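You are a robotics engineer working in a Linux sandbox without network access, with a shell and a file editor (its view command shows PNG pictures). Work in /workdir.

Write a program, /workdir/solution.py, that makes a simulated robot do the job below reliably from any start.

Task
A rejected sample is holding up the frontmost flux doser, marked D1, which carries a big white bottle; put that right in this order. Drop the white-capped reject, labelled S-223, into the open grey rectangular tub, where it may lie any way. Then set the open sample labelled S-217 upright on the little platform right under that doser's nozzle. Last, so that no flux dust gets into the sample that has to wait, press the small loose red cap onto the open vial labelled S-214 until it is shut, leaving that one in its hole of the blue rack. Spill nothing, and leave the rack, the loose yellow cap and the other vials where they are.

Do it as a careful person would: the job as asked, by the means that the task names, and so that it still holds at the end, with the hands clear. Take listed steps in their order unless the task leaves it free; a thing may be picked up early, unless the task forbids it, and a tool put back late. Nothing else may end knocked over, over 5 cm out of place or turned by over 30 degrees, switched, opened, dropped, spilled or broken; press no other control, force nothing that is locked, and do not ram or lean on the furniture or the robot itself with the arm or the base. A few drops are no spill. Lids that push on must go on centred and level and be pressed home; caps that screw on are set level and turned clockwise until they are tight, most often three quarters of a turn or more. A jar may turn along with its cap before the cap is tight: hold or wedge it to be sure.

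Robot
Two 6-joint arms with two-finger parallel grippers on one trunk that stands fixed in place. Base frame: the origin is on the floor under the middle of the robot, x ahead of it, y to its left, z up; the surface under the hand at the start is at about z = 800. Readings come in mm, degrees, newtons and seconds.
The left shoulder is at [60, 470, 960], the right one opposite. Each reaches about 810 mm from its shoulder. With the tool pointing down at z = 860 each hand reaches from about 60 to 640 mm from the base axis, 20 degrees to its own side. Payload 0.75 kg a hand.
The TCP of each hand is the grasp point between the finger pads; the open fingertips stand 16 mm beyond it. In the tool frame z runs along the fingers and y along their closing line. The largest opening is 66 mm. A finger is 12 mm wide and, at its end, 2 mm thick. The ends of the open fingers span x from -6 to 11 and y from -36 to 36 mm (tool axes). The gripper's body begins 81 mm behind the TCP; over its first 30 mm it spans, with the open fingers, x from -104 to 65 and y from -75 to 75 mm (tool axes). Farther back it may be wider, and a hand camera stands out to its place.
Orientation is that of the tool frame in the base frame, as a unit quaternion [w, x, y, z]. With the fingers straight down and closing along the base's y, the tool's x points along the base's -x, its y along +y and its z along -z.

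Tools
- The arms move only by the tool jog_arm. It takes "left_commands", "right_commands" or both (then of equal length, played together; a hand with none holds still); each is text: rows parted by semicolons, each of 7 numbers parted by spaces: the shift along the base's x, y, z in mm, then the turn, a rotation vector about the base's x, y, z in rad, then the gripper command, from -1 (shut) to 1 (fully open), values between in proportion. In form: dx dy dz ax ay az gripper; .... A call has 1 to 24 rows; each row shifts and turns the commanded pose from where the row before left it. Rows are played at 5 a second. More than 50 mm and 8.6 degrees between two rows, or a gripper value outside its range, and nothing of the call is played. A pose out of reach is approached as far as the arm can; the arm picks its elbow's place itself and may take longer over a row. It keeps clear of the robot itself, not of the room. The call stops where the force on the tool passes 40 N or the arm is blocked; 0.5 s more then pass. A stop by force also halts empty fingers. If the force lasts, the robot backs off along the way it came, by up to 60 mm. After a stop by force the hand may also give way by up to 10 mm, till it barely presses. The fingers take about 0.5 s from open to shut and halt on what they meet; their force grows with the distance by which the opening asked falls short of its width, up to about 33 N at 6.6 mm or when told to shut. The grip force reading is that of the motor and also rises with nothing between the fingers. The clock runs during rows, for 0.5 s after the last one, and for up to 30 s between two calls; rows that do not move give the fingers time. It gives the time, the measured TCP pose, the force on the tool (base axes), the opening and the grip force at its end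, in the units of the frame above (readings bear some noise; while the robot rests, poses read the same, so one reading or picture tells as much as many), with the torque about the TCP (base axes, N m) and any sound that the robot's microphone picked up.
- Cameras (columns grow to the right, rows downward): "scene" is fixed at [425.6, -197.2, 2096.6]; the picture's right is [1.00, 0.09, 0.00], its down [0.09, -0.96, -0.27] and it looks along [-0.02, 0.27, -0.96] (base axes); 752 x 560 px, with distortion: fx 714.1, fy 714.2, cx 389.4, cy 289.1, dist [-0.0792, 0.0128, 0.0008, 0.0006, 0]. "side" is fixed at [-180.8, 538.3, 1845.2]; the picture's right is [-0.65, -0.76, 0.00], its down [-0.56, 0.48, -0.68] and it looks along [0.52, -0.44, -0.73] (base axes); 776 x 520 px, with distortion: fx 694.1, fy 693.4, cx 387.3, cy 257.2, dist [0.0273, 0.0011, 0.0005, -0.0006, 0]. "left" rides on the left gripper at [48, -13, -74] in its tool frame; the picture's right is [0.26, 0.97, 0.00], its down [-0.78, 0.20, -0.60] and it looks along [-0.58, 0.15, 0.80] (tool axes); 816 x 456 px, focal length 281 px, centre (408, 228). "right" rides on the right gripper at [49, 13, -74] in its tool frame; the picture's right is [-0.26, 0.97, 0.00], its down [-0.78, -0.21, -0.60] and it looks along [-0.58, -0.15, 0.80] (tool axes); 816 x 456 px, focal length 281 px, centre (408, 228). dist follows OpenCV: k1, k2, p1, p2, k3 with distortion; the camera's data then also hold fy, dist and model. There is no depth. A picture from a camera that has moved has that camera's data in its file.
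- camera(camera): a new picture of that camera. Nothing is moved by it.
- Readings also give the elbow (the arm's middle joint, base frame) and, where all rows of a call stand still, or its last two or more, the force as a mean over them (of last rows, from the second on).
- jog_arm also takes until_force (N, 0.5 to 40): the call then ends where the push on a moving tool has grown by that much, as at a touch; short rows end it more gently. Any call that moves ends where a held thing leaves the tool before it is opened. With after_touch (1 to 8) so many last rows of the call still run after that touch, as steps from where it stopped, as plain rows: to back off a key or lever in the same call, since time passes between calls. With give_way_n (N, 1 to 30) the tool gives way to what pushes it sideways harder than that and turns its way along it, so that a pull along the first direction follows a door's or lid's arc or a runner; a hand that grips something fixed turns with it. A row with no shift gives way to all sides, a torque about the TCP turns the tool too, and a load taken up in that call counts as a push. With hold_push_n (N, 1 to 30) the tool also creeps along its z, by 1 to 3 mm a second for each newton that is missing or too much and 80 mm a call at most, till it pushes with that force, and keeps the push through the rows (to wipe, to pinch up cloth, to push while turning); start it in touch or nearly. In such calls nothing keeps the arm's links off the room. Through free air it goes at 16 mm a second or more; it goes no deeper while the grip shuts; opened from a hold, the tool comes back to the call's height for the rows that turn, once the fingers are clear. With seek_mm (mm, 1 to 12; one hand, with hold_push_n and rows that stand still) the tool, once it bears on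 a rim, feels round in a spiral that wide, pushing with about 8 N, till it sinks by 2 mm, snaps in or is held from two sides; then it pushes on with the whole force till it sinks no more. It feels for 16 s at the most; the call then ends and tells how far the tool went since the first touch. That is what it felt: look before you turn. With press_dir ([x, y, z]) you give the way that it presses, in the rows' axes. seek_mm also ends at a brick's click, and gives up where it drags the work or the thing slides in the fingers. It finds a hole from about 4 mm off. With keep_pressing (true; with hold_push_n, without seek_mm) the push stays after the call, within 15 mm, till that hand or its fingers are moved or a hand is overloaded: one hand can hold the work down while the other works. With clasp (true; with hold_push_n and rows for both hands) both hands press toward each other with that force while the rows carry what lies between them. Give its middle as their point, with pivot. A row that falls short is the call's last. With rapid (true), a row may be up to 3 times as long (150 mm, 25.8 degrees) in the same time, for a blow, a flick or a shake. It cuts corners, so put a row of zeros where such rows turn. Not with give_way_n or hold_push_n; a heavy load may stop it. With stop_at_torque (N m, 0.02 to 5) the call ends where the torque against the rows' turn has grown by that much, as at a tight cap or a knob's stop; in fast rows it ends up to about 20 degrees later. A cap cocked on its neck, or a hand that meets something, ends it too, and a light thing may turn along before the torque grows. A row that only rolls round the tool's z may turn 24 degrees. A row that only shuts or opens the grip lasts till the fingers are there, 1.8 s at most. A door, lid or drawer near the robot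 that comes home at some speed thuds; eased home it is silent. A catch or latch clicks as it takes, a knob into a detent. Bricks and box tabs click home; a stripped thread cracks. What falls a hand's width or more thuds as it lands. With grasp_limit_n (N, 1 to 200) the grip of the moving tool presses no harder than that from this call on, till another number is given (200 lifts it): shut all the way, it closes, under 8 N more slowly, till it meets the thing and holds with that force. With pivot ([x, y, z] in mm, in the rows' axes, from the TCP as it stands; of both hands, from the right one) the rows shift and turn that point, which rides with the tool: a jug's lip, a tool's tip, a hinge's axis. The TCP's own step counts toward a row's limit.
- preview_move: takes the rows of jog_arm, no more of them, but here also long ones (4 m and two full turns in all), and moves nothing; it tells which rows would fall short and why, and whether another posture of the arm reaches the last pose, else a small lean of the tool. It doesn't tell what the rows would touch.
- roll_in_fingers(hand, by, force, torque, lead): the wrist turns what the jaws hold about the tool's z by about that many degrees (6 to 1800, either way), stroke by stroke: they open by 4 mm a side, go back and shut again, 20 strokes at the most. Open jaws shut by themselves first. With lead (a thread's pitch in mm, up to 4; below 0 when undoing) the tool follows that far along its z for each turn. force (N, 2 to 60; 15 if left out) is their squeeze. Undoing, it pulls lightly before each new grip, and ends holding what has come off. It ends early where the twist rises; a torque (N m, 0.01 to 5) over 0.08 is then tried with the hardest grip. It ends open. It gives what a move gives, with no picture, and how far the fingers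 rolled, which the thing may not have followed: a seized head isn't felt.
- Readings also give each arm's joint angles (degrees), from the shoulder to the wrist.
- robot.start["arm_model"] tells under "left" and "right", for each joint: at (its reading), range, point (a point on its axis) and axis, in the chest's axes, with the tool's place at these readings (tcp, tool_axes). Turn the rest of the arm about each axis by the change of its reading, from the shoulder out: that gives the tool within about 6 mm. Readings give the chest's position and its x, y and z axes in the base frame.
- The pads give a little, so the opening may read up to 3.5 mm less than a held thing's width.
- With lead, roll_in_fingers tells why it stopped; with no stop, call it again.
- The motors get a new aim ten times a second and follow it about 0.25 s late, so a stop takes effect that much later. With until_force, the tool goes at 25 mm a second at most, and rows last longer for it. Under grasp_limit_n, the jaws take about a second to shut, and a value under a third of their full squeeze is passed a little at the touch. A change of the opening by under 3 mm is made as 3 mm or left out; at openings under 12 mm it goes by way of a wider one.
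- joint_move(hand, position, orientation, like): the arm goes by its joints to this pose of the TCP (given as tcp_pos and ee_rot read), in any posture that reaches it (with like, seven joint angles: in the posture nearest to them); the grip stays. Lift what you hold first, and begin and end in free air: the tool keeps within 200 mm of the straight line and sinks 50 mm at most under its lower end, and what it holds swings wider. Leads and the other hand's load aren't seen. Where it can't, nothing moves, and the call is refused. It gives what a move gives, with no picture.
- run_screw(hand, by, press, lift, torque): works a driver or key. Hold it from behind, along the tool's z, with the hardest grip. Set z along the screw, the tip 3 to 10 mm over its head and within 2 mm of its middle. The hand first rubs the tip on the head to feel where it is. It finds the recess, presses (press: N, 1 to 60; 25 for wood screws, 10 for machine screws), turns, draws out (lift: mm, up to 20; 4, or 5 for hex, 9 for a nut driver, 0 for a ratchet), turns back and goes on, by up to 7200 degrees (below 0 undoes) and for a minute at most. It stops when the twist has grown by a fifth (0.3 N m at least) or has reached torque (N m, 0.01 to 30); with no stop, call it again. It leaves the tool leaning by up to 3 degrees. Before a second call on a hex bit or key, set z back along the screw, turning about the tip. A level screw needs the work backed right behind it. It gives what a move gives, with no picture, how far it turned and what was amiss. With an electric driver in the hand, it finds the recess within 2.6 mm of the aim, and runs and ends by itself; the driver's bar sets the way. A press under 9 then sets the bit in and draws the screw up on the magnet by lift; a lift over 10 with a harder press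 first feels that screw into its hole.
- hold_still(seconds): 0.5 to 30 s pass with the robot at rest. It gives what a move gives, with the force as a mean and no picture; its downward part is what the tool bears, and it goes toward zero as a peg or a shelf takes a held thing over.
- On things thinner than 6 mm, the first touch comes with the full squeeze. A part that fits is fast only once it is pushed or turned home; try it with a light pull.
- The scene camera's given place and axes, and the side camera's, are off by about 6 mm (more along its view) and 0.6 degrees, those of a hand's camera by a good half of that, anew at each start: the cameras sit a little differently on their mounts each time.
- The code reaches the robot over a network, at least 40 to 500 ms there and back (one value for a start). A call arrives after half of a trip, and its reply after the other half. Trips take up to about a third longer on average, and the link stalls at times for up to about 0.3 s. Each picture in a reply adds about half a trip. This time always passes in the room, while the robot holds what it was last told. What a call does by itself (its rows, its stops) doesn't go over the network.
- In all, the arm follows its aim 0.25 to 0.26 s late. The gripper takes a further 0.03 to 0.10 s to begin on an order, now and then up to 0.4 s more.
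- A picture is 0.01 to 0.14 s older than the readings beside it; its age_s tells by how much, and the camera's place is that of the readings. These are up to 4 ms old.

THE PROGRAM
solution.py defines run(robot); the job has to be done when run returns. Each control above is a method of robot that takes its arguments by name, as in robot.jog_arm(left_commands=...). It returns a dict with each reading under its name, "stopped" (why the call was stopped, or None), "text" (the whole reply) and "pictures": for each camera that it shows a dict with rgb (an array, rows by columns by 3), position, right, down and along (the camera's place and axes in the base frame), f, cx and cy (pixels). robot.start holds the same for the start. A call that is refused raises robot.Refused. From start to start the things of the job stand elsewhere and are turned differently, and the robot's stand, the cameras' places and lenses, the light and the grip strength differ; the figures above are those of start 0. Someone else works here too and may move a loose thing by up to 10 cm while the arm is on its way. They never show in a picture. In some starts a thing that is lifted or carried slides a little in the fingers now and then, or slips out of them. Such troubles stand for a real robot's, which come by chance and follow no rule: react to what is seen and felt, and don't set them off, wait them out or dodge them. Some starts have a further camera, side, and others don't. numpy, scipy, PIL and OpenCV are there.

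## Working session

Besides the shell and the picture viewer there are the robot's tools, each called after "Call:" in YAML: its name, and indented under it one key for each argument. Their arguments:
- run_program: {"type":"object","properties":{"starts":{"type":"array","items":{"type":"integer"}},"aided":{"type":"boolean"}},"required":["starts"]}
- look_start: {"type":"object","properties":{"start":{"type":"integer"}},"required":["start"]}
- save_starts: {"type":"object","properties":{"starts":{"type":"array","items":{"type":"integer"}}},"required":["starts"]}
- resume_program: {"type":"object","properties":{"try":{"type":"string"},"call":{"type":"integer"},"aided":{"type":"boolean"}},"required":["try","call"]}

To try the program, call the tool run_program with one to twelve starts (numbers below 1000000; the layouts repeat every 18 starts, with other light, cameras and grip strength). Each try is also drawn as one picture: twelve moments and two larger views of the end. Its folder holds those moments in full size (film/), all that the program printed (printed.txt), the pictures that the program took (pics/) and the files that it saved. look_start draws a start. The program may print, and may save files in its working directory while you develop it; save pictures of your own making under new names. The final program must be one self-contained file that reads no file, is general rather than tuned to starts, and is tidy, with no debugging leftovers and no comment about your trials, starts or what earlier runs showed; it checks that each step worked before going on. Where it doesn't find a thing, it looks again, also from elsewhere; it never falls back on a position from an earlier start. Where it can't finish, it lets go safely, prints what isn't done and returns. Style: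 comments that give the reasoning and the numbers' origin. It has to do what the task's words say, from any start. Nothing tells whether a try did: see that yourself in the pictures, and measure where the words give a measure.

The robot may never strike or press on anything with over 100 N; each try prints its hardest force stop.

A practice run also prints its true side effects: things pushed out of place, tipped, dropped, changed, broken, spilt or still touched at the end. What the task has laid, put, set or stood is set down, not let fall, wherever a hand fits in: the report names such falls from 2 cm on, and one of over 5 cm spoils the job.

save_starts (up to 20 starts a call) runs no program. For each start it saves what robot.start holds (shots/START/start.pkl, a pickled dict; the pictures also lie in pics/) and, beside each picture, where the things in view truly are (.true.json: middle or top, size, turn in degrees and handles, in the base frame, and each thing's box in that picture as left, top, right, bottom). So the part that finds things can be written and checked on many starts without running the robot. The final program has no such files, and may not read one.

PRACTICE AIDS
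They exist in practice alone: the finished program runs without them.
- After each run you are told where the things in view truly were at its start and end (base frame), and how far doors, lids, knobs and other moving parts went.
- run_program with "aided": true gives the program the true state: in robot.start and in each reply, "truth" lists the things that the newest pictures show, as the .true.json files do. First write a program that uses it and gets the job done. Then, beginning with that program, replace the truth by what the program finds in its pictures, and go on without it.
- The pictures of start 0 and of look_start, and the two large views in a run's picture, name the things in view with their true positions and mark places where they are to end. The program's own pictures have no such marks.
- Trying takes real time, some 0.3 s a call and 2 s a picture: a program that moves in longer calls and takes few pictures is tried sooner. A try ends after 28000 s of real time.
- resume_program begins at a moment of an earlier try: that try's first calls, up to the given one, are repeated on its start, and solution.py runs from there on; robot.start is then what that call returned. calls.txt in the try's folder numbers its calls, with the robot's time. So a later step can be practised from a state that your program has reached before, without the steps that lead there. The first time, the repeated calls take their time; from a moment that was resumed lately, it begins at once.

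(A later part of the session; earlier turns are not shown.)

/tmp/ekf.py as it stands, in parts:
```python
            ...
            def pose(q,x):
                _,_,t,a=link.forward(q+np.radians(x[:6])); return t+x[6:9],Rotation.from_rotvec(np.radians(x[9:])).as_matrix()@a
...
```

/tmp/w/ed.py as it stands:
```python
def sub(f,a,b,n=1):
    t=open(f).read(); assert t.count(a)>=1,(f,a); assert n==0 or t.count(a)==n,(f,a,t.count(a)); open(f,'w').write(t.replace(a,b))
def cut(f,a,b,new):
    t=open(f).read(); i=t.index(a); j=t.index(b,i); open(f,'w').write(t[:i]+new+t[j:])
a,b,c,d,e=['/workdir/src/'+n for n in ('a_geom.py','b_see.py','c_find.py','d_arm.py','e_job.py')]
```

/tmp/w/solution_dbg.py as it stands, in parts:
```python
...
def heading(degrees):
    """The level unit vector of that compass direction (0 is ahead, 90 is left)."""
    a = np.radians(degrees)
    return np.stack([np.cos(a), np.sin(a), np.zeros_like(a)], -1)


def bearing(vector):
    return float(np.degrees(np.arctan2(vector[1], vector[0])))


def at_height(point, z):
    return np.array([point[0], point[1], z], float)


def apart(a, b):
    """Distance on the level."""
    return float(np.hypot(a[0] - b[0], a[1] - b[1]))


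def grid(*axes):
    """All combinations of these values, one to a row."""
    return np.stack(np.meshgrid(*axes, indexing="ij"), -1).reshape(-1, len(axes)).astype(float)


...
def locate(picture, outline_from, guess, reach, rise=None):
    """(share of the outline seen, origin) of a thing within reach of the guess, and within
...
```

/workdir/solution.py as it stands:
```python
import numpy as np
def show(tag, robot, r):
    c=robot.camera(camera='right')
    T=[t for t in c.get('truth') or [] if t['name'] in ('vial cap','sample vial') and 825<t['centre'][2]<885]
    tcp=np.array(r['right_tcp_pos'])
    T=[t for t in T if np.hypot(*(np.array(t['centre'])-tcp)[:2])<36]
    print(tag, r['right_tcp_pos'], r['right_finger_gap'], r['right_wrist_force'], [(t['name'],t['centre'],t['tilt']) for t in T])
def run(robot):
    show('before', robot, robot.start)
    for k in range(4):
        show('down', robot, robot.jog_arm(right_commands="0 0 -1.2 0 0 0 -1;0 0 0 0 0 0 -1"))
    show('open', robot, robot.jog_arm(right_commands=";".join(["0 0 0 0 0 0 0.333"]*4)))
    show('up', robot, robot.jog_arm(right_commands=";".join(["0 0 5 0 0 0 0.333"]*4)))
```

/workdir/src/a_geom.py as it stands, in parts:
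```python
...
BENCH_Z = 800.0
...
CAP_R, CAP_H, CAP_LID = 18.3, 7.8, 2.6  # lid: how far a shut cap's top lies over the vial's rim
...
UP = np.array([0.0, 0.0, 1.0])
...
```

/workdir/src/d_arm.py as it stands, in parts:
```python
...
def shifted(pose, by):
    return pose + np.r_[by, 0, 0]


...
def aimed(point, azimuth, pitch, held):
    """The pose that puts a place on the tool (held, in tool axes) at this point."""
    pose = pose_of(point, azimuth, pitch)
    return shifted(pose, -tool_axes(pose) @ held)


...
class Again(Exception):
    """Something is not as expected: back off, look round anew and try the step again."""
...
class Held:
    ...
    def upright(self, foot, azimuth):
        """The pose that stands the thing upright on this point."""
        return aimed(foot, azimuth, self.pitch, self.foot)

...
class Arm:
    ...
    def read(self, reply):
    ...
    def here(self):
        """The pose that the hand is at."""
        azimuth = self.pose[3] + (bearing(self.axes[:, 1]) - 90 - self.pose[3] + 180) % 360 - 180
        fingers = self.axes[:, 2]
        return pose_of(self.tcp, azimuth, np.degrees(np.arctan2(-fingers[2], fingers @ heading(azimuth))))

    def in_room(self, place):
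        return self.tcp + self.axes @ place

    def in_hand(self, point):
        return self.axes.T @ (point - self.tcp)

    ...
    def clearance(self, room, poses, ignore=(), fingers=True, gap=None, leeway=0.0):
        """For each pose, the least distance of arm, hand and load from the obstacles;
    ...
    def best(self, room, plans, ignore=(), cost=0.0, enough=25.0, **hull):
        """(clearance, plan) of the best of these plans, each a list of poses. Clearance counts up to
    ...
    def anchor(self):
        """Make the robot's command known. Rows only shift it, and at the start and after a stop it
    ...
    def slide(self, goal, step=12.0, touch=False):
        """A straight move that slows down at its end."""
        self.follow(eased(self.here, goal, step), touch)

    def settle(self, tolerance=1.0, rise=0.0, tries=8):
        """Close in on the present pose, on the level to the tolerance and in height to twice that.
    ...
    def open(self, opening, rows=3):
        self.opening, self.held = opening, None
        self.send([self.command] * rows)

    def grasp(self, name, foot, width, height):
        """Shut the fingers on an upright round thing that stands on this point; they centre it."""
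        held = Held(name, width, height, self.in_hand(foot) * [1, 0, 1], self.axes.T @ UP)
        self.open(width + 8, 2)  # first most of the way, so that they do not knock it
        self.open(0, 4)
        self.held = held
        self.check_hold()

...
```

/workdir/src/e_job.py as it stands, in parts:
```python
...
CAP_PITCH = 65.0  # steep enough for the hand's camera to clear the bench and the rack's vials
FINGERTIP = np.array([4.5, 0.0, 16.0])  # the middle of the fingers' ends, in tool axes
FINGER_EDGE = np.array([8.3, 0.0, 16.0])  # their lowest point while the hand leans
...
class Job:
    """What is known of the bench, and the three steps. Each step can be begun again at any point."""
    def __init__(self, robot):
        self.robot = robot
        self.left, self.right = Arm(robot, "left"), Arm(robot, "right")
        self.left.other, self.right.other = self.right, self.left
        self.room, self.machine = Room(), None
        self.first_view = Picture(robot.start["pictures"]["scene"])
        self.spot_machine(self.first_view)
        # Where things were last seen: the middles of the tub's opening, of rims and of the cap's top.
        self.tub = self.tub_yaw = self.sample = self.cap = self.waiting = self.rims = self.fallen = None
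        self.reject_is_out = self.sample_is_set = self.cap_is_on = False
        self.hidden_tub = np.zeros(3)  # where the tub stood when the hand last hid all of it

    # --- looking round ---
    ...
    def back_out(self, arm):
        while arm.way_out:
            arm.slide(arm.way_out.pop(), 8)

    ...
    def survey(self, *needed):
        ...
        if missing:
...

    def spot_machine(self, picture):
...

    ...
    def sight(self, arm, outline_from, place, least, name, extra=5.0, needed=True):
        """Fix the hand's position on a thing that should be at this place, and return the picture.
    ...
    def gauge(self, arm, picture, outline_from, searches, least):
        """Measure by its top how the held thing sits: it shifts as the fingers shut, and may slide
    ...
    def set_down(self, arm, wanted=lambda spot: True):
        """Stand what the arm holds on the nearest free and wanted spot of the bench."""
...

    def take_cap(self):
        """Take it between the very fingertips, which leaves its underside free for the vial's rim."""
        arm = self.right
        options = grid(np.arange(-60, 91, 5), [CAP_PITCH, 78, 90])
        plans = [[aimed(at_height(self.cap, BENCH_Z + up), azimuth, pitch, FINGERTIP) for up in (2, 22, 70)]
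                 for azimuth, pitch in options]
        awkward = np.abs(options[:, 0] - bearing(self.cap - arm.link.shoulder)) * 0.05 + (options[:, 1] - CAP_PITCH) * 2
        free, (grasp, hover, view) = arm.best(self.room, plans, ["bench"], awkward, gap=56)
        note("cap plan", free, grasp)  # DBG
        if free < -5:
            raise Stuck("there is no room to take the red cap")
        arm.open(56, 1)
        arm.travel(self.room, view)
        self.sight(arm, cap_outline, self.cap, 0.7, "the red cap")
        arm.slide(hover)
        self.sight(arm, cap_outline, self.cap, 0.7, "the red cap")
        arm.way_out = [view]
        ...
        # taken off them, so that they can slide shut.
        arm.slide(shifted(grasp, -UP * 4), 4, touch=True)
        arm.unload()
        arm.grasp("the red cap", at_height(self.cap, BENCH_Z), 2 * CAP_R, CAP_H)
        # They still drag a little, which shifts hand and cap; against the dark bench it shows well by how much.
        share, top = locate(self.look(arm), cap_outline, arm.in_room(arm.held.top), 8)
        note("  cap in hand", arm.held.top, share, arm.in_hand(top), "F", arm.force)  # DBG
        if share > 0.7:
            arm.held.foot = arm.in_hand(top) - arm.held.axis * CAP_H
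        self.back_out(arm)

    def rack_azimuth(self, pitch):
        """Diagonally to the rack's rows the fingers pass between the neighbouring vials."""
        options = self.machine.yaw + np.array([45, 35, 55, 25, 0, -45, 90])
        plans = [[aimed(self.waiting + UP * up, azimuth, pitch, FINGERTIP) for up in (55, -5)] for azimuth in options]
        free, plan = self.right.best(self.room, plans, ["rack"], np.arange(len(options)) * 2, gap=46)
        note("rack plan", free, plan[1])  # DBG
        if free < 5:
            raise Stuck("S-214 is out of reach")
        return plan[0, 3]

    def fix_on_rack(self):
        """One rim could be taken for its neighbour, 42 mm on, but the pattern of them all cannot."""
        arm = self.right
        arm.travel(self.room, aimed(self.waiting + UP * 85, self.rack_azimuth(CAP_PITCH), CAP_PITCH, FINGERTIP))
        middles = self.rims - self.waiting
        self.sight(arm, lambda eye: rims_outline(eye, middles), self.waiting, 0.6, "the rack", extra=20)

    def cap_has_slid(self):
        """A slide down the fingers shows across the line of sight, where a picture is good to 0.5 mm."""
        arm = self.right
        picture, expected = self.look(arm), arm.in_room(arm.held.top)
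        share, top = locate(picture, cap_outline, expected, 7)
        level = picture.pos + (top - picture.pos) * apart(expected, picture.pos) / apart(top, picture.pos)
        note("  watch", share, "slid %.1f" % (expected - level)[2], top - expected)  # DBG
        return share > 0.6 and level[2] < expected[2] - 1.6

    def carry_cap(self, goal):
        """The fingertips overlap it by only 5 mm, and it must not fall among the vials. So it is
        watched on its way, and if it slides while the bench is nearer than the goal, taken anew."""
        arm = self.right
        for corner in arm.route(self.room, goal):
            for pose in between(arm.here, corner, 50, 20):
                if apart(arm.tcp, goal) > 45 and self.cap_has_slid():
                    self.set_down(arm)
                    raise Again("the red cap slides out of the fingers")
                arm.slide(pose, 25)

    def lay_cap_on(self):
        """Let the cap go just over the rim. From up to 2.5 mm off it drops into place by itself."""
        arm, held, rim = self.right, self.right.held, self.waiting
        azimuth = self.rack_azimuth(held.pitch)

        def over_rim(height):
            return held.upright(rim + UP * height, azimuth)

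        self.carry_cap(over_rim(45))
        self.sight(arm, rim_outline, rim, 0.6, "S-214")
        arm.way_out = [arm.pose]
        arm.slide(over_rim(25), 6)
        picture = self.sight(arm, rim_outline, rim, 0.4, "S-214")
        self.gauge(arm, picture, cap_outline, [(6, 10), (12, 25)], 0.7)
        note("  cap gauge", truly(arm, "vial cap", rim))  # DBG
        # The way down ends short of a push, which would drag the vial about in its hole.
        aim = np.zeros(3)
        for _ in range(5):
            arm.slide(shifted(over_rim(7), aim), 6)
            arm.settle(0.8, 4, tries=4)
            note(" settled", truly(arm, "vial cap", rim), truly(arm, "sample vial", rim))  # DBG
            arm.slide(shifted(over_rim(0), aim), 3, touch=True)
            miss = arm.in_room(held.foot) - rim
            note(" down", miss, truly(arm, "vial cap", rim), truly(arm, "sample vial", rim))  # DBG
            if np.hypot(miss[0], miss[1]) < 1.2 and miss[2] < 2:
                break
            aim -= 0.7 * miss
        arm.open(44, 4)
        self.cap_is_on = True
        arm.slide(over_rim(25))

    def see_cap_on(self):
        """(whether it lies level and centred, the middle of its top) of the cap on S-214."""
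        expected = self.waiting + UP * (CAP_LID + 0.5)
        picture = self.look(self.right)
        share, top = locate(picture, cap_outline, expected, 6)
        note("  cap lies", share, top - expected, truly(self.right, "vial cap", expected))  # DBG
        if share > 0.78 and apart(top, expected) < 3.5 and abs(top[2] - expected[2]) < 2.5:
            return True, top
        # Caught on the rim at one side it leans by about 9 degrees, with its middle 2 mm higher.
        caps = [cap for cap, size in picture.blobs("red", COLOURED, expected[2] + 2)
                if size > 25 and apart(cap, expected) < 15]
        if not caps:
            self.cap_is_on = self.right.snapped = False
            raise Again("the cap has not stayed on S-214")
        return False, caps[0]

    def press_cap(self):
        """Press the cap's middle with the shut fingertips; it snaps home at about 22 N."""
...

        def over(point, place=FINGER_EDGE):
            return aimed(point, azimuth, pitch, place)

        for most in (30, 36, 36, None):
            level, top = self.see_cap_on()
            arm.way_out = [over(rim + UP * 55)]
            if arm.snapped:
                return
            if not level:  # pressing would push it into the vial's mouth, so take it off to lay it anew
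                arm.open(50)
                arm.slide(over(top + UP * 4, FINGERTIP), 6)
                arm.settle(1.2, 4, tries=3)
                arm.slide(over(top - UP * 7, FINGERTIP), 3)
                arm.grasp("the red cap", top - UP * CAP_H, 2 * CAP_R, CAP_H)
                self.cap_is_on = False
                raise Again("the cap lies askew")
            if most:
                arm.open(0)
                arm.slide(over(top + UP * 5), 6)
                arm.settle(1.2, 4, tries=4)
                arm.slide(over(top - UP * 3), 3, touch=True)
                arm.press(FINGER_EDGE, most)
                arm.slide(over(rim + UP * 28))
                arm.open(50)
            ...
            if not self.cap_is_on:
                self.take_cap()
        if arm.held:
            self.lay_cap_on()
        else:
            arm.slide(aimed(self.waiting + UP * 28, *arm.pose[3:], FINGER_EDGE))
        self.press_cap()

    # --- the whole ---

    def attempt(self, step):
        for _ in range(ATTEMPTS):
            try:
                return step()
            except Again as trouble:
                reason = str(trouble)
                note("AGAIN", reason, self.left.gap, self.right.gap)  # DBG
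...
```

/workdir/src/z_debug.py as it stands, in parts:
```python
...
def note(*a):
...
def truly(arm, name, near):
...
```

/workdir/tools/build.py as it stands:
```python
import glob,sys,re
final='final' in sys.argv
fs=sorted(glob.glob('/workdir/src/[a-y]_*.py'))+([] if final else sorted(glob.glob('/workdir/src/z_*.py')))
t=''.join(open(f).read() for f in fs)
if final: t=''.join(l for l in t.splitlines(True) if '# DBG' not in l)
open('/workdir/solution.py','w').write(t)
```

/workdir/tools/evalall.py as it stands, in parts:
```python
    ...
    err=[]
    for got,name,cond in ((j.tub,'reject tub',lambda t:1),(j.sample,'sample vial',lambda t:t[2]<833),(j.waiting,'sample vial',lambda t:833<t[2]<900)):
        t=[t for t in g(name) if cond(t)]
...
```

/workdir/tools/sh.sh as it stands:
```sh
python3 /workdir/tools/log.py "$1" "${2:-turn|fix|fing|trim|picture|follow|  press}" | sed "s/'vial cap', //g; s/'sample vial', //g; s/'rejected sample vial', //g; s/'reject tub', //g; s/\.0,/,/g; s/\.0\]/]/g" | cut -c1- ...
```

```bash
cd /workdir && cp -r src /tmp/w/src_before_hook && cat > /tmp/w/e1.py <<'EOF'
exec(open('/tmp/w/ed.py').read())
sub(e,'''FINGERTIP = np.array''','''CAP_LEAN = 10.0  # the cap's near edge then hangs 6 mm lower than its far one
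FINGERTIP = np.array''')
sub(e,'''        self.spot_machine(self.first_view)
''','''        self.spot_machine(self.first_view)
        for arm in (self.left, self.right):
            # The boxes are coarse, and a hand may begin inside one. Back toward its shoulder there is room.
            if arm.clearance(self.room, arm.here[None], leeway=np.inf)[0] < 0:
                arm.way_out = [shifted(arm.here, heading(bearing(arm.link.shoulder - arm.tcp)) * 100)]
''')
cut(e,'    def lay_cap_on(self):','    def see_cap_on(self):','''    def lay_cap_on(self):
        """Held level, the cap has only 1.3 mm of play round the rim. So it is put on leaning, with its
        near edge down beside the vial, and pushed on till that edge meets the glass. This allows
        for 3 mm of error, which the vial takes up in its hole. Let go, the far edge drops into place."""
        arm, held, rim = self.right, self.right.held, self.waiting
        azimuth = self.rack_azimuth(held.pitch)

        def over_rim(height, ahead=0.0):
            return aimed(rim + UP * height + heading(azimuth) * ahead, azimuth, held.pitch - CAP_LEAN, held.foot)

        self.carry_cap(held.upright(rim + UP * 45, azimuth))
        self.sight(arm, rim_outline, rim, 0.6, "S-214")
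        arm.way_out = [arm.pose]
        arm.slide(over_rim(25, -3.5), 8)
        picture = self.sight(arm, rim_outline, rim, 0.4, "S-214")
        self.gauge(arm, picture, cap_outline, [(6, 10), (12, 25)], 0.7)
        rim = rim + heading(azimuth) * BIAS[0] + heading(azimuth + 90) * BIAS[1] + UP * BIAS[2]  # DBG
        arm.slide(over_rim(10, -3.5), 6)
        arm.settle(1.0, 4, tries=4)
        note(" settled", arm.in_room(held.foot) - rim, truly(arm, "vial cap", rim), truly(arm, "sample vial", rim))  # DBG
        arm.slide(over_rim(-1, -3.5), 3, touch=True)
        note(" down", arm.in_room(held.foot) - rim, truly(arm, "vial cap", rim), truly(arm, "sample vial", rim))  # DBG
        for ahead in (2, 3.5, 5):  # friction may hold the hand back
            arm.slide(over_rim(-1, ahead), 2, touch=True)
            note(" hooked", arm.in_room(held.foot) - rim, truly(arm, "vial cap", rim), truly(arm, "sample vial", rim))  # DBG
            if (arm.in_room(held.foot) - rim) @ heading(azimuth) > 1:
                break
        arm.open(44, 4)
        self.cap_is_on = True
        arm.slide(held.upright(self.waiting + UP * 25, azimuth))

    def take_cap_off(self, top):
        """Put it back on the bench, the one place where it can be taken with a known hold."""
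        arm = self.right
        azimuth, pitch = arm.pose[3:]
        arm.open(50)
        arm.slide(aimed(top + UP * 4, azimuth, pitch, FINGERTIP), 6)
        arm.settle(1.2, 4, tries=3)
        arm.slide(aimed(top - UP * 7, azimuth, pitch, FINGERTIP), 3)
        arm.grasp("the red cap", top - UP * CAP_H, 2 * CAP_R, CAP_H)
        self.cap_is_on = False
        self.set_down(arm)

''')
cut(e,'''            if not level:  # pressing would push it''','''                raise Again("the cap lies askew")''','''            if not level:  # pressing would push it into the vial's mouth
                self.take_cap_off(top)
''')
sub(e,'''        def over(point, place=FINGER_EDGE):
            return aimed(point, azimuth, pitch, place)''','''        def over(point):
            return aimed(point, azimuth, pitch, FINGER_EDGE)''')
EOF
python3 /tmp/w/e1.py && echo "BIAS = np.zeros(3)" >> src/z_debug.py && cat > /tmp/w/hook_harness.py <<'EOF'

def run(robot):
    job = Job(robot); job.left.anchor(); job.right.anchor()
    arm = job.right
    for bias in OFFSETS:
        BIAS[:] = bias
        note("=== bias", bias)
        def once():
            if not arm.held:
                job.survey("S-214", "the red cap"); arm.open(56,1); job.fix_on_rack()
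                if not job.cap_is_on: job.take_cap()
            if arm.held: job.lay_cap_on()
            else: arm.slide(aimed(job.waiting + UP * 28, *arm.pose[3:], FINGER_EDGE))
            level, top = job.see_cap_on()
            c, v = truly(arm, "vial cap", top), truly(arm, "sample vial", top)
            print(bias, level, c[1:], v[1:])
            arm.way_out = [shifted(arm.pose, UP*30)]
            job.take_cap_off(top)
        job.attempt(once)
EOF
python3 tools/build.py && echo "OFFSETS=[(0,0,0),(-2.5,0,0),(2.5,0,0),(0,2,0),(0,-2,0),(0,0,2),(0,0,-2)]" >> solution.py && cat /tmp/w/hook_harness.py >> solution.py && sed -n '/def press_cap/,/def shut_waiting/p' src/e_job.py
```

```text
    def press_cap(self):
        """Press the cap's middle with the shut fingertips; it snaps home at about 22 N."""
        arm, rim = self.right, self.waiting
        azimuth, pitch = arm.pose[3:]

        def over(point):
            return aimed(point, azimuth, pitch, FINGER_EDGE)

        for most in (30, 36, 36, None):
            level, top = self.see_cap_on()
            arm.way_out = [over(rim + UP * 55)]
            if arm.snapped:
                return
            if not level:  # pressing would push it into the vial's mouth
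                self.take_cap_off(top)
                raise Again("the cap lies askew")
            if most:
                arm.open(0)
                arm.slide(over(top + UP * 5), 6)
                arm.settle(1.2, 4, tries=4)
                arm.slide(over(top - UP * 3), 3, touch=True)
                arm.press(FINGER_EDGE, most)
                arm.slide(over(rim + UP * 28))
                arm.open(50)
        raise Stuck("the cap does not snap on")

    def shut_waiting(self):
```

Call:
run_program:
  starts: [341011,330000]
  aided: true

```text
start 341011: the program ran to its end; ended at 773 s after 350 calls; force stops 0; side effects: none; picture: runs/055_start341011/film.png
truly, at the start (base frame, mm): rejected sample vial middle [706.0, 420.0, 1026.0], turned -90.0 degrees; reject tub middle [363.0, 189.0, 856.0], turned -55.0 degrees; sample vial middle [464.0, 293.0, 831.0], turned 20.0 degrees; first doser stand top [706.0, 420.0, 995.0], turned -90.0 degrees; sample vial middle [562.0, -72.0, 835.0], turned -90.0 degrees; front clamp shoe middle [471.0, 553.0, 1273.0], slid to -0.0 (shut 0.0, open 4.0); front mixer clamp middle [471.0, 534.0, 1268.0], turned to 0.0 degrees (shut 0.0, open 155.0); front mixer cup middle [481.0, 533.0, 1206.0], turned to 0.0 degrees (shut 0.0, open 360.0); jar lid middle [576.0, -375.0, 859.0], turned -90.0 degrees; limestone jar middle [576.0, -375.0, 831.0], turned -90.0 degrees; jar lid middle [576.0, -290.0, 859.0], turned -90.0 degrees; vial cap middle [350.0, -200.0, 804.0], turned -90.0 degrees
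truly, at the end (base frame, mm): rejected sample vial middle [706.0, 420.0, 1026.0], turned -90.0 degrees; reject tub middle [363.0, 189.0, 856.0], turned -55.0 degrees; sample vial middle [464.0, 293.0, 831.0], turned 20.0 degrees; first doser stand top [706.0, 420.0, 995.0], turned -90.0 degrees; sample vial middle [565.0, -68.0, 835.0], turned -88.0 degrees; vial cap middle [479.0, -78.0, 804.0], turned 172.0 degrees; vial cap middle [563.0, -153.0, 865.0], turned -92.0 degrees; dosed sample vial middle [563.0, -153.0, 835.0], turned -92.0 degrees; rear mixer button middle [529.0, 26.0, 856.0], slid to -0.0 (shut 0.0, open 4.0); small vial rack middle [585.0, -133.0, 821.0], turned -92.0 degrees; blank vial middle [608.0, -70.0, 835.0], turned -92.0 degrees; blank vial middle [607.0, -112.0, 835.0], turned -92.0 degrees; front mixer button middle [529.0, 74.0, 856.0], slid to -0.0 (shut 0.0, open 4.0); emergency stop button middle [610.0, 30.0, 874.0], slid to 0.0 (shut 0.0, open 8.0); vial cap middle [350.0, -200.0, 804.0], turned -90.0 degrees; dose button middle [529.0, 122.0, 856.0], slid to -0.0 (shut 0.0, open 4.0)
truly, parts that move: front clamp shoe slides from 0 (shut) to 4 (open) mm: -0 at the start, -0 to -0 on the way, -0 at the end; front mixer clamp turns from 0 (shut) to 155 (open) degrees: 0 at the start, 0 to 0 on the way, 0 at the end; front mixer cup turns from 0 (shut) to 360 (open) degrees: 0 at the start, 0 to 0 on the way, 0 at the end; reset switch turns from 0 (shut) to 60 (open) degrees: 60 at the start, 60 to 60 on the way, 60 at the end; emergency stop button slides from 0 (shut) to 8 (open) mm: 0 at the start, 0 to 0 on the way, 0 at the end; rear mixer button slides from 0 (shut) to 4 (open) mm: -0 at the start, -0 to -0 on the way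, -0 at the end; front mixer button slides from 0 (shut) to 4 (open) mm: -0 at the start, -0 to -0 on the way, -0 at the end; dose button slides from 0 (shut) to 4 (open) mm: -0 at the start, -0 to -0 on the way, -0 at the end
(0, 0, 0) True ([562.0, -72.0, 866.0], 0) ([562.0, -72.0, 835.0], 0)
(-2.5, 0, 0) True ([560.0, -72.0, 866.0], 0) ([560.0, -72.0, 835.0], 0)
(2.5, 0, 0) False ([566.0, -68.0, 866.0], 0) ([566.0, -68.0, 835.0], 0)
(0, 2, 0) True ([566.0, -70.0, 866.0], 0) ([566.0, -70.0, 835.0], 0)
(0, -2, 0) True ([567.0, -70.0, 866.0], 0) ([567.0, -70.0, 835.0], 0)
(0, 0, 2) True ([567.0, -69.0, 866.0], 0) ([567.0, -69.0, 835.0], 0)
(0, 0, -2) True ([566.0, -68.0, 866.0], 0) ([566.0, -68.0, 835.0], 0)

start 330000: the program ran to its end; ended at 690 s after 346 calls; force stops 0; side effects: none; picture: runs/055_start330000/film.png
truly, at the start (base frame, mm): rejected sample vial middle [706.0, 320.0, 1026.0], turned -90.0 degrees; reject tub middle [413.0, 68.0, 856.0], turned 31.0 degrees; sample vial middle [323.0, 181.0, 831.0], turned 127.0 degrees; first doser stand top [706.0, 320.0, 995.0], turned -90.0 degrees; sample vial middle [430.0, -172.0, 835.0], turned -90.0 degrees; front mixer clamp middle [471.0, 434.0, 1268.0], turned to 0.0 degrees (shut 0.0, open 155.0); front mixer cup middle [481.0, 433.0, 1206.0], turned to 0.0 degrees (shut 0.0, open 360.0); flux bottle middle [706.0, 320.0, 1431.0], turned -90.0 degrees; dosing cap middle [706.0, 320.0, 1286.0], turned -90.0 degrees; jar lid middle [444.0, -475.0, 859.0], turned -90.0 degrees; jar lid middle [444.0, -390.0, 859.0], turned -90.0 degrees; limestone jar middle [444.0, -475.0, 831.0], turned -90.0 degrees; iron ore jar middle [444.0, -390.0, 831.0], turned -90.0 degrees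; vial cap middle [430.0, -256.0, 865.0], turned -90.0 degrees; vial cap middle [350.0, -300.0, 804.0], turned -90.0 degrees; dosed sample vial middle [430.0, -256.0, 835.0], turned -90.0 degrees
truly, at the end (base frame, mm): rejected sample vial middle [706.0, 320.0, 1026.0], turned -90.0 degrees; reject tub middle [413.0, 68.0, 856.0], turned 31.0 degrees; sample vial middle [323.0, 181.0, 831.0], turned 127.0 degrees; first doser stand top [706.0, 320.0, 995.0], turned -90.0 degrees; sample vial middle [438.0, -168.0, 835.0], turned -60.0 degrees; vial cap middle [364.0, -177.0, 804.0], turned -115.0 degrees; vial cap middle [432.0, -251.0, 865.0], turned -93.0 degrees; dosed sample vial middle [432.0, -251.0, 835.0], turned -93.0 degrees; small vial rack middle [454.0, -231.0, 821.0], turned -93.0 degrees; blank vial middle [479.0, -169.0, 835.0], turned -93.0 degrees; blank vial middle [476.0, -211.0, 835.0], turned -93.0 degrees; vial cap middle [350.0, -300.0, 804.0], turned -90.0 degrees; rear mixer button middle [529.0, -74.0, 856.0], slid to -0.0 (shut 0.0, open 4.0); jar lid middle [444.0, -390.0, 859.0], turned -90.0 degrees; steel sample cup middle [579.0, -190.0, 820.0], turned -90.0 degrees; front mixer button middle [529.0, -26.0, 856.0], slid to -0.0 (shut 0.0, open 4.0)
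truly, parts that move: front mixer clamp turns from 0 (shut) to 155 (open) degrees: 0 at the start, 0 to 0 on the way, 0 at the end; front mixer cup turns from 0 (shut) to 360 (open) degrees: 0 at the start, 0 to 0 on the way, 0 at the end; rear mixer button slides from 0 (shut) to 4 (open) mm: -0 at the start, -0 to -0 on the way, -0 at the end; front mixer button slides from 0 (shut) to 4 (open) mm: -0 at the start, -0 to -0 on the way, -0 at the end; dose button slides from 0 (shut) to 4 (open) mm: -0 at the start, -0 to -0 on the way, -0 at the end; grams dial turns from 0 (shut) to 100 (open) degrees: 0 at the start, 0 to 0 on the way, 0 at the end; vial drawer slides from 0 (shut) to 400 (open) mm: 0 at the start, 0 to 0 on the way, 0 at the end; emergency stop button slides from 0 (shut) to 8 (open) mm: 0 at the start, 0 to 0 on the way, 0 at the end
(0, 0, 0) True ([431.0, -171.0, 866.0], 0) ([431.0, -171.0, 835.0], 0)
(-2.5, 0, 0) True ([432.0, -171.0, 866.0], 0) ([432.0, -172.0, 835.0], 0)
(2.5, 0, 0) False ([436.0, -169.0, 869.0], 10) ([433.0, -170.0, 835.0], 0)
(0, 2, 0) True ([434.0, -169.0, 866.0], 0) ([434.0, -169.0, 835.0], 0)
(0, -2, 0) True ([435.0, -170.0, 866.0], 0) ([435.0, -170.0, 835.0], 0)
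(0, 0, 2) True ([434.0, -169.0, 866.0], 0) ([434.0, -169.0, 835.0], 0)
(0, 0, -2) False ([438.0, -167.0, 866.0], 0) ([439.0, -167.0, 835.0], 0)
```

```bash
cd /workdir && for d in runs/055_*; do echo == $d; grep -E "=== bias|settled|[0-9]  down|hooked|cap lies|AGAIN|sight S-214| gauge|stopped" $d/notes.txt | sed "s/'vial cap', //; s/'sample vial', //; s/reach [0-9]*//" | cut -c1-130 | head -70; done
```

```text
== runs/055_start330000
  0 === bias (0, 0, 0)
 49   sight S-214 0.99 [ 3.3 -0.2 -0.6] 
 52   sight S-214 0.75 [-0.3 -0.3  0.1] 
 52   gauge 0.96 top [-1.1 -0.1  2.1] lean -0.11
 66  settled [-2.3 -2.2  9. ] ([427.0, -175.0, 880.0], 11) ([430.0, -172.0, 835.0], 0)
 68  down [-1.6 -2.6 -0.2] ([428.0, -175.0, 871.0], 11) ([430.0, -172.0, 835.0], 0)
 70  hooked [ 1.9  1.4 -1.9] ([431.0, -171.0, 869.0], 11) ([431.0, -171.0, 835.0], 0)
 76   cap lies 0.96 [1.6 1.3 0.2] ([431.0, -171.0, 866.0], 0)
101 === bias (-2.5, 0, 0)
144   sight S-214 0.96 [ 2.8  0.9 -1.1] 
147   sight S-214 0.75 [-0.3 -0.5  0.7] 
147   gauge 0.93 top [-1.  -0.4  4.3] lean 0.50
150  settled [-2.4 -2.4 10. ] ([427.0, -176.0, 880.0], 10) ([431.0, -172.0, 835.0], 0)
152  down [-2.7 -2.7  0.4] ([426.0, -176.0, 871.0], 10) ([431.0, -172.0, 835.0], 0)
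154  hooked [2.5 1.6 1.4] ([432.0, -172.0, 871.0], 11) ([431.0, -171.0, 835.0], 0)
160   cap lies 0.90 [1.1 0.7 0.1] ([432.0, -171.0, 866.0], 0)
185 === bias (2.5, 0, 0)
227   sight S-214 1.00 [ 2.8 -0.2 -0.2] 
230   sight S-214 0.74 [-0.2 -0.   0.1] 
230   gauge 0.93 top [-1.3 -0.2  4. ] lean 2.49
233  settled [-2.5 -2.  11.1] ([430.0, -171.0, 881.0], 9) ([431.0, -171.0, 835.0], 0)
236  down [-2.  -0.2  1.6] ([431.0, -170.0, 872.0], 9) ([432.0, -171.0, 835.0], 0)
238  hooked [ 2.6 -0.   1.4] ([435.0, -170.0, 872.0], 6) ([433.0, -170.0, 835.0], 0)
242   cap lies 0.52 [ 7.4  6.2 -3.4] ([436.0, -169.0, 869.0], 10)
275 === bias (0, 2, 0)
316   sight S-214 1.00 [ 2.1  0.6 -0.8] 
319   sight S-214 0.74 [0.2 0.2 0.1] 
319   gauge 0.92 top [-1.4 -0.   2.9] lean 0.60
337  settled [-3.8 -3.2  9.9] ([428.0, -173.0, 880.0], 10) ([433.0, -171.0, 835.0], 0)
339  down [-2.8 -3.1 -0.9] ([429.0, -173.0, 870.0], 10) ([433.0, -171.0, 835.0], 1)
341  hooked [ 2.2  1.6 -1.4] ([434.0, -168.0, 869.0], 10) ([434.0, -168.0, 835.0], 1)
346   cap lies 0.83 [1.4 2.4 0.3] ([434.0, -169.0, 866.0], 0)
374 === bias (0, -2, 0)
435   sight S-214 0.99 [ 1.8  1.2 -1.2] 
438   sight S-214 0.78 [ 0.  -0.1  0.3] 
438   gauge 0.89 top [-1.8 -0.5  3.3] lean -0.11
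448  settled [-1.9 -2.2 11.9] ([434.0, -175.0, 882.0], 11) ([434.0, -171.0, 835.0], 0)
450  down [-1.5 -0.1  0.2] ([434.0, -173.0, 871.0], 11) ([435.0, -171.0, 835.0], 1)
452  hooked [-0.   3.2 -1.1] ([436.0, -170.0, 869.0], 11) ([436.0, -170.0, 835.0], 1)
456   cap lies 0.88 [0.1 1.7 0.4] ([435.0, -170.0, 866.0], 0)
485 === bias (0, 0, 2)
537   sight S-214 0.93 [ 2.1  0.7 -1.4] 
540   sight S-214 0.81 [ 0.3 -0.1  0.9] 
540   gauge 0.95 top [-2.2 -0.5  3.2] lean 0.82
543  settled [-2.3 -2.4  8.8] ([432.0, -171.0, 881.0], 10) ([434.0, -169.0, 835.0], 0)
546  down [-2.4 -1.9 -2.4] ([432.0, -171.0, 869.0], 10) ([434.0, -169.0, 835.0], 0)
548  hooked [ 2.7  2.6 -1.2] ([437.0, -166.0, 871.0], 11) ([436.0, -168.0, 836.0], 4)
552   cap lies 0.88 [0.7 0.2 0.7] ([434.0, -169.0, 866.0], 0)
578 === bias (0, 0, -2)
634   sight S-214 1.00 [ 1.9  1.  -0.6] 
637   sight S-214 0.88 [-0.   0.3 -0.5] 
637   gauge 0.92 top [-1.2  0.1  2.9] lean 1.55
648  settled [-2.4 -2.5 10.2] ([434.0, -172.0, 878.0], 12) ([435.0, -170.0, 835.0], 0)
650  down [-2.3 -0.5  2. ] ([434.0, -170.0, 869.0], 12) ([435.0, -169.0, 835.0], 0)
652  hooked [2.  2.6 0.7] ([438.0, -167.0, 868.0], 8) ([438.0, -167.0, 835.0], 0)
657   cap lies 0.83 [3.2 3.1 0.7] ([438.0, -167.0, 866.0], 0)
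== runs/055_start341011
  0 === bias (0, 0, 0)
 58   sight S-214 0.96 [ 2.5 -0.9 -0. ] 
 62   sight S-214 0.74 [-0.5 -0.3  0.4] 
 62   gauge 0.81 top [ 0.2  0.4 -0.5] lean 2.43
 73  settled [-2.2 -3.1 10.6] ([559.0, -76.0, 881.0], 11) ([562.0, -72.0, 835.0], 0)
 75  down [-3.4 -2.8 -2.1] ([558.0, -76.0, 869.0], 11) ([562.0, -72.0, 835.0], 0)
 78  hooked [ 1.1  1.9 -1.6] ([562.0, -71.0, 869.0], 10) ([562.0, -71.0, 835.0], 1)
 82   cap lies 0.96 [-0.5  0.2  1.2] ([562.0, -72.0, 866.0], 0)
111 === bias (-2.5, 0, 0)
159   sight S-214 0.99 [1.7 0.4 0. ] 
163   sight S-214 0.64 [-0.3 -0.2  1. ] 
163   gauge 0.80 top [-0.3  0.1  0.1] lean 2.86
174  settled [-2.3 -3.2  8.8] ([556.0, -77.0, 880.0], 10) ([561.0, -71.0, 835.0], 0)
176  down [-1.9 -2.4 -0.5] ([557.0, -76.0, 870.0], 11) ([561.0, -71.0, 835.0], 0)
179  hooked [ 1.2  1.2 -0.9] ([560.0, -72.0, 870.0], 11) ([561.0, -71.0, 835.0], 0)
183   cap lies 0.90 [-1.  -0.2  0.5] ([560.0, -72.0, 866.0], 0)
220 === bias (2.5, 0, 0)
271   sight S-214 0.85 [ 0.   1.1 -1.1] 
274   sight S-214 0.81 [ 2.5 -0.6  1.7] 
274   gauge 0.81 top [-0.4  0.4 -0.1] lean 1.47
278  settled [-2.6 -2.6  8.2] ([561.0, -73.0, 879.0], 10) ([563.0, -71.0, 835.0], 0)
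280  down [-2.  -3.1 -2.3] ([562.0, -73.0, 868.0], 9) ([563.0, -71.0, 835.0], 0)
282  hooked [ 1.1 -0.2 -1. ] ([565.0, -70.0, 869.0], 9) ([565.0, -69.0, 836.0], 2)
284  hooked [ 2.1  1.3 -1.8] ([566.0, -69.0, 869.0], 9) ([566.0, -68.0, 835.0], 1)
289   cap lies 0.98 [2.4 4.  1.5] ([566.0, -68.0, 866.0], 0)
324 === bias (0, 2, 0)
383   sight S-214 0.94 [ 2.1 -0.2 -0.7] 
386   sight S-214 0.74 [-0.7 -0.2  1.1] 
386   gauge 0.87 top [-0.7  0.3  0.9] lean 1.49
390  settled [-1.8 -2.4 11.4] ([561.0, -70.0, 882.0], 11) ([565.0, -68.0, 835.0], 0)
392  down [-1.7 -2.6 -1.5] ([561.0, -70.0, 870.0], 10) ([565.0, -68.0, 835.0], 0)
394  hooked [ 0.6 -0.4 -0.6] ([563.0, -68.0, 871.0], 10) ([566.0, -68.0, 835.0], 2)
396  hooked [ 2.2  1.3 -1.2] ([565.0, -66.0, 870.0], 9) ([566.0, -68.0, 836.0], 3)
401   cap lies 0.90 [ 0.5 -1.8  0.7] ([566.0, -70.0, 866.0], 0)
430 === bias (0, -2, 0)
496   sight S-214 1.00 [2.1 0.3 0.9] 
500   sight S-214 0.63 [-0.8 -0.5  0.6] 
500   gauge 0.73 top [-0.1  0.7 -0.5] lean 2.03
503  settled [-2.7 -2.2  8.3] ([564.0, -74.0, 879.0], 10) ([566.0, -70.0, 835.0], 0)
505  down [-3.  -2.5 -0.8] ([564.0, -75.0, 870.0], 10) ([566.0, -70.0, 835.0], 0)
508  hooked [ 1.3  1.5 -0.1] ([568.0, -71.0, 871.0], 10) ([568.0, -68.0, 835.0], 1)
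512   cap lies 0.88 [ 1.1  0.7 -0.1] ([567.0, -70.0, 866.0], 0)
547 === bias (0, 0, 2)
594   sight S-214 0.94 [2.4 0.2 0. ] 
598   sight S-214 0.74 [-0.3 -0.5  0. ] 
598   gauge 0.81 top [-1.4 -0.9  2.8] lean -1.07
609  settled [-1.7 -1.9  9.4] ([563.0, -71.0, 881.0], 10) ([566.0, -69.0, 835.0], 0)
611  down [-2.1 -2.6 -1.3] ([563.0, -72.0, 871.0], 9) ([566.0, -69.0, 835.0], 0)
614  hooked [ 0.4 -0.6 -1.7] ([565.0, -70.0, 870.0], 9) ([566.0, -69.0, 835.0], 0)
616  hooked [ 4.2  2.4 -0.2] ([569.0, -67.0, 872.0], 10) ([568.0, -68.0, 836.0], 3)
620   cap lies 0.94 [-0.3  0.4  1.3] ([567.0, -69.0, 866.0], 0)
656 === bias (0, 0, -2)
704   sight S-214 0.92 [ 1.   0.7 -1.3] 
707   sight S-214 0.60 [-0.  -1.   2.3] 
707   gauge 0.78 top [-1.  -0.7  4.7] lean -3.41
722  settled [-2.8 -2.2 10.5] ([561.0, -71.0, 881.0], 10) ([566.0, -69.0, 835.0], 0)
724  down [-3.3 -3.2 -1.1] ([560.0, -73.0, 869.0], 10) ([566.0, -69.0, 835.0], 0)
727  hooked [ 0.8  0.5 -1.3] ([564.0, -69.0, 869.0], 10) ([566.0, -68.0, 835.0], 0)
729  hooked [ 1.3  1.3 -1.3] ([565.0, -68.0, 869.0], 10) ([566.0, -68.0, 835.0], 0)
733   cap lies 0.94 [0.9 1.6 0.2] ([566.0, -68.0, 866.0], 0)
```

```bash
cd /workdir && cat > /tmp/w/e2.py <<'EOF'
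exec(open('/tmp/w/ed.py').read())
cut(e,'    def take_cap(self):','        note("cap plan"','''    def cap_grasp(self, cap, pitches):
        """(clearance, poses) of the best grasp on the cap at this place, and of the way down."""
        options = grid(np.arange(-60, 91, 5), pitches)
        plans = [[aimed(at_height(cap, BENCH_Z + up), azimuth, pitch, FINGERTIP) for up in (2, 22, 70)]
                 for azimuth, pitch in options]
        outward = bearing(cap - self.right.link.shoulder)
        awkward = np.abs(options[:, 0] - outward) * 0.05 + (options[:, 1] - CAP_PITCH) * 2
        return self.right.best(self.room, plans, ["bench"], awkward, gap=56)

    def take_cap(self):
        """Take it between the very fingertips, which leaves its underside free for the vial's rim."""
        arm = self.right
        free, (grasp, hover, view) = self.cap_grasp(self.cap, [CAP_PITCH, 78, 90])
''')
sub(e,'''            arm.held.foot = arm.in_hand(top) - arm.held.axis * CAP_H
        self.back_out(arm)
''','''            arm.held.foot = arm.in_hand(top) - arm.held.axis * CAP_H
        self.back_out(arm)
        if grasp[4] > CAP_PITCH:  # a steeper hand may not reach the rack
            raise Again("the red cap has to be moved to a free spot first")
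''')
cut(e,'    def rack_azimuth(self, pitch):','        note("rack plan"','''    def rack_azimuth(self):
        """Diagonally to the rack's rows the fingers pass between the neighbouring vials."""
        options = self.machine.yaw + np.array([45, 35, 55, 25, 0, -45, 90])
        plans = [[aimed(self.waiting + UP * up, azimuth, CAP_PITCH - lean, FINGERTIP)
                  for up, lean in ((55, 0), (-5, 0), (-5, CAP_LEAN))] for azimuth in options]
        free, plan = self.right.best(self.room, plans, ["rack"], np.arange(len(options)) * 2, gap=46)
''')
sub(e,'self.rack_azimuth(CAP_PITCH)','self.rack_azimuth()')
sub(e,'self.rack_azimuth(held.pitch)','self.rack_azimuth()')
sub(e,'''                    self.set_down(arm)
                    raise Again("the red cap slides''','''                    raise Again("the red cap slides''')
sub(e,'over_rim(25, -3.5)','over_rim(25, -5.5)')
sub(e,'over_rim(10, -3.5)','over_rim(10, -5.5)')
sub(e,'over_rim(-1, -3.5)','over_rim(-1, -5.5)')
sub(e,'arm.settle(1.0, 4, tries=4)','arm.settle(1.2, 4, tries=4)')
sub(e,'for ahead in (2, 3.5, 5):','for ahead in (1.5, 3, 4.5):')
sub(e,'@ heading(azimuth) > 1:','@ heading(azimuth) > 0.3:')
sub(e,'apart(top, expected) < 3.5 and','apart(top, expected) < 5 and')
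sub(e,'locate(picture, cap_outline, expected, 6)','locate(picture, cap_outline, expected, 7)')
sub(e,'''        """Put it back on the bench, the one place where it can be taken with a known hold."""
''','')
sub(e,'''        self.cap_is_on = False
        self.set_down(arm)
''','''        self.cap_is_on = False
''')
cut(e,'''        if arm.held:
            self.survey("S-214")''','    # --- the whole ---','''        if arm.held:  # after any trouble its hold is in doubt; only a grasp on the bench gives a known one
            self.set_down(arm, lambda spot: self.cap_grasp(spot, [CAP_PITCH])[0] > 24)
        self.survey("S-214", "the red cap")
        arm.open(56, 1)
        self.fix_on_rack()
        if self.cap_is_on:
            arm.slide(aimed(self.waiting + UP * 28, *arm.pose[3:], FINGER_EDGE))
        else:
            self.take_cap()
            self.lay_cap_on()
        self.press_cap()

''')
EOF
python3 /tmp/w/e2.py && sed -i 's/            if not arm.held:/            if arm.held: job.set_down(arm, lambda spot: job.cap_grasp(spot, [CAP_PITCH])[0] > 24)\n            if 1:/' /tmp/w/hook_harness.py && python3 tools/build.py && echo "OFFSETS=[(0,0,0),(-2,0,0),(2.5,0,0),(0,2,1),(0,-2,-1),(0,0,0)]" >> solution.py && cat /tmp/w/hook_harness.py >> solution.py && python3 -c "import solution" && sed -n '/# --- step 3/,/# --- the whole/p' src/e_job.py | grep -v "# DBG" | sed -n 1,125p
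```

```text
    # --- step 3: the cap ---

    def cap_grasp(self, cap, pitches):
        """(clearance, poses) of the best grasp on the cap at this place, and of the way down."""
        options = grid(np.arange(-60, 91, 5), pitches)
        plans = [[aimed(at_height(cap, BENCH_Z + up), azimuth, pitch, FINGERTIP) for up in (2, 22, 70)]
                 for azimuth, pitch in options]
        outward = bearing(cap - self.right.link.shoulder)
        awkward = np.abs(options[:, 0] - outward) * 0.05 + (options[:, 1] - CAP_PITCH) * 2
        return self.right.best(self.room, plans, ["bench"], awkward, gap=56)

    def take_cap(self):
        """Take it between the very fingertips, which leaves its underside free for the vial's rim."""
        arm = self.right
        free, (grasp, hover, view) = self.cap_grasp(self.cap, [CAP_PITCH, 78, 90])
        if free < -5:
            raise Stuck("there is no room to take the red cap")
        arm.open(56, 1)
        arm.travel(self.room, view)
        self.sight(arm, cap_outline, self.cap, 0.7, "the red cap")
        arm.slide(hover)
        self.sight(arm, cap_outline, self.cap, 0.7, "the red cap")
        arm.way_out = [view]
        arm.slide(shifted(grasp, UP * 5), 6)
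        arm.settle(1.2)
        # The cap is only 8 mm high, so the fingertips go down onto the bench. Then the push is
        # taken off them, so that they can slide shut.
        arm.slide(shifted(grasp, -UP * 4), 4, touch=True)
        arm.unload()
        arm.grasp("the red cap", at_height(self.cap, BENCH_Z), 2 * CAP_R, CAP_H)
        # They still drag a little, which shifts hand and cap; against the dark bench it shows well by how much.
        share, top = locate(self.look(arm), cap_outline, arm.in_room(arm.held.top), 8)
        if share > 0.7:
            arm.held.foot = arm.in_hand(top) - arm.held.axis * CAP_H
        self.back_out(arm)
        if grasp[4] > CAP_PITCH:  # a steeper hand may not reach the rack
            raise Again("the red cap has to be moved to a free spot first")

    def rack_azimuth(self):
        """Diagonally to the rack's rows the fingers pass between the neighbouring vials."""
        options = self.machine.yaw + np.array([45, 35, 55, 25, 0, -45, 90])
        plans = [[aimed(self.waiting + UP * up, azimuth, CAP_PITCH - lean, FINGERTIP)
                  for up, lean in ((55, 0), (-5, 0), (-5, CAP_LEAN))] for azimuth in options]
        free, plan = self.right.best(self.room, plans, ["rack"], np.arange(len(options)) * 2, gap=46)
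        if free < 5:
            raise Stuck("S-214 is out of reach")
        return plan[0, 3]

    def fix_on_rack(self):
        """One rim could be taken for its neighbour, 42 mm on, but the pattern of them all cannot."""
        arm = self.right
        arm.travel(self.room, aimed(self.waiting + UP * 85, self.rack_azimuth(), CAP_PITCH, FINGERTIP))
        middles = self.rims - self.waiting
        self.sight(arm, lambda eye: rims_outline(eye, middles), self.waiting, 0.6, "the rack", extra=20)

    def cap_has_slid(self):
        """A slide down the fingers shows across the line of sight, where a picture is good to 0.5 mm."""
        arm = self.right
        picture, expected = self.look(arm), arm.in_room(arm.held.top)
        share, top = locate(picture, cap_outline, expected, 7)
        level = picture.pos + (top - picture.pos) * apart(expected, picture.pos) / apart(top, picture.pos)
        return share > 0.6 and level[2] < expected[2] - 1.6

    def carry_cap(self, goal):
        """The fingertips overlap it by only 5 mm, and it must not fall among the vials. So it is
        watched on its way, and if it slides while the bench is nearer than the goal, taken anew."""
        arm = self.right
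        for corner in arm.route(self.room, goal):
            for pose in between(arm.here, corner, 50, 20):
                if apart(arm.tcp, goal) > 45 and self.cap_has_slid():
                    raise Again("the red cap slides out of the fingers")
                arm.slide(pose, 25)

    def lay_cap_on(self):
        """Held level, the cap has only 1.3 mm of play round the rim. So it is put on leaning, with its
        near edge down beside the vial, and pushed on till that edge meets the glass. This allows
        for 3 mm of error, which the vial takes up in its hole. Let go, the far edge drops into place."""
        arm, held, rim = self.right, self.right.held, self.waiting
        azimuth = self.rack_azimuth()

        def over_rim(height, ahead=0.0):
            return aimed(rim + UP * height + heading(azimuth) * ahead, azimuth, held.pitch - CAP_LEAN, held.foot)

        self.carry_cap(held.upright(rim + UP * 45, azimuth))
        self.sight(arm, rim_outline, rim, 0.6, "S-214")
        arm.way_out = [arm.pose]
        arm.slide(over_rim(25, -5.5), 8)
        picture = self.sight(arm, rim_outline, rim, 0.4, "S-214")
        self.gauge(arm, picture, cap_outline, [(6, 10), (12, 25)], 0.7)
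        arm.slide(over_rim(10, -5.5), 6)
        arm.settle(1.2, 4, tries=4)
        arm.slide(over_rim(-1, -5.5), 3, touch=True)
        for ahead in (1.5, 3, 4.5):  # friction may hold the hand back
            arm.slide(over_rim(-1, ahead), 2, touch=True)
            if (arm.in_room(held.foot) - rim) @ heading(azimuth) > 0.3:
                break
        arm.open(44, 4)
        self.cap_is_on = True
        arm.slide(held.upright(self.waiting + UP * 25, azimuth))

    def take_cap_off(self, top):
        arm = self.right
        azimuth, pitch = arm.pose[3:]
        arm.open(50)
        arm.slide(aimed(top + UP * 4, azimuth, pitch, FINGERTIP), 6)
        arm.settle(1.2, 4, tries=3)
        arm.slide(aimed(top - UP * 7, azimuth, pitch, FINGERTIP), 3)
        arm.grasp("the red cap", top - UP * CAP_H, 2 * CAP_R, CAP_H)
        self.cap_is_on = False

    def see_cap_on(self):
        """(whether it lies level and centred, the middle of its top) of the cap on S-214."""
        expected = self.waiting + UP * (CAP_LID + 0.5)
        picture = self.look(self.right)
        share, top = locate(picture, cap_outline, expected, 7)
        if share > 0.78 and apart(top, expected) < 5 and abs(top[2] - expected[2]) < 2.5:
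            return True, top
        # Caught on the rim at one side it leans by about 9 degrees, with its middle 2 mm higher.
        caps = [cap for cap, size in picture.blobs("red", COLOURED, expected[2] + 2)
                if size > 25 and apart(cap, expected) < 15]
        if not caps:
            self.cap_is_on = self.right.snapped = False
            raise Again("the cap has not stayed on S-214")
        return False, caps[0]
```

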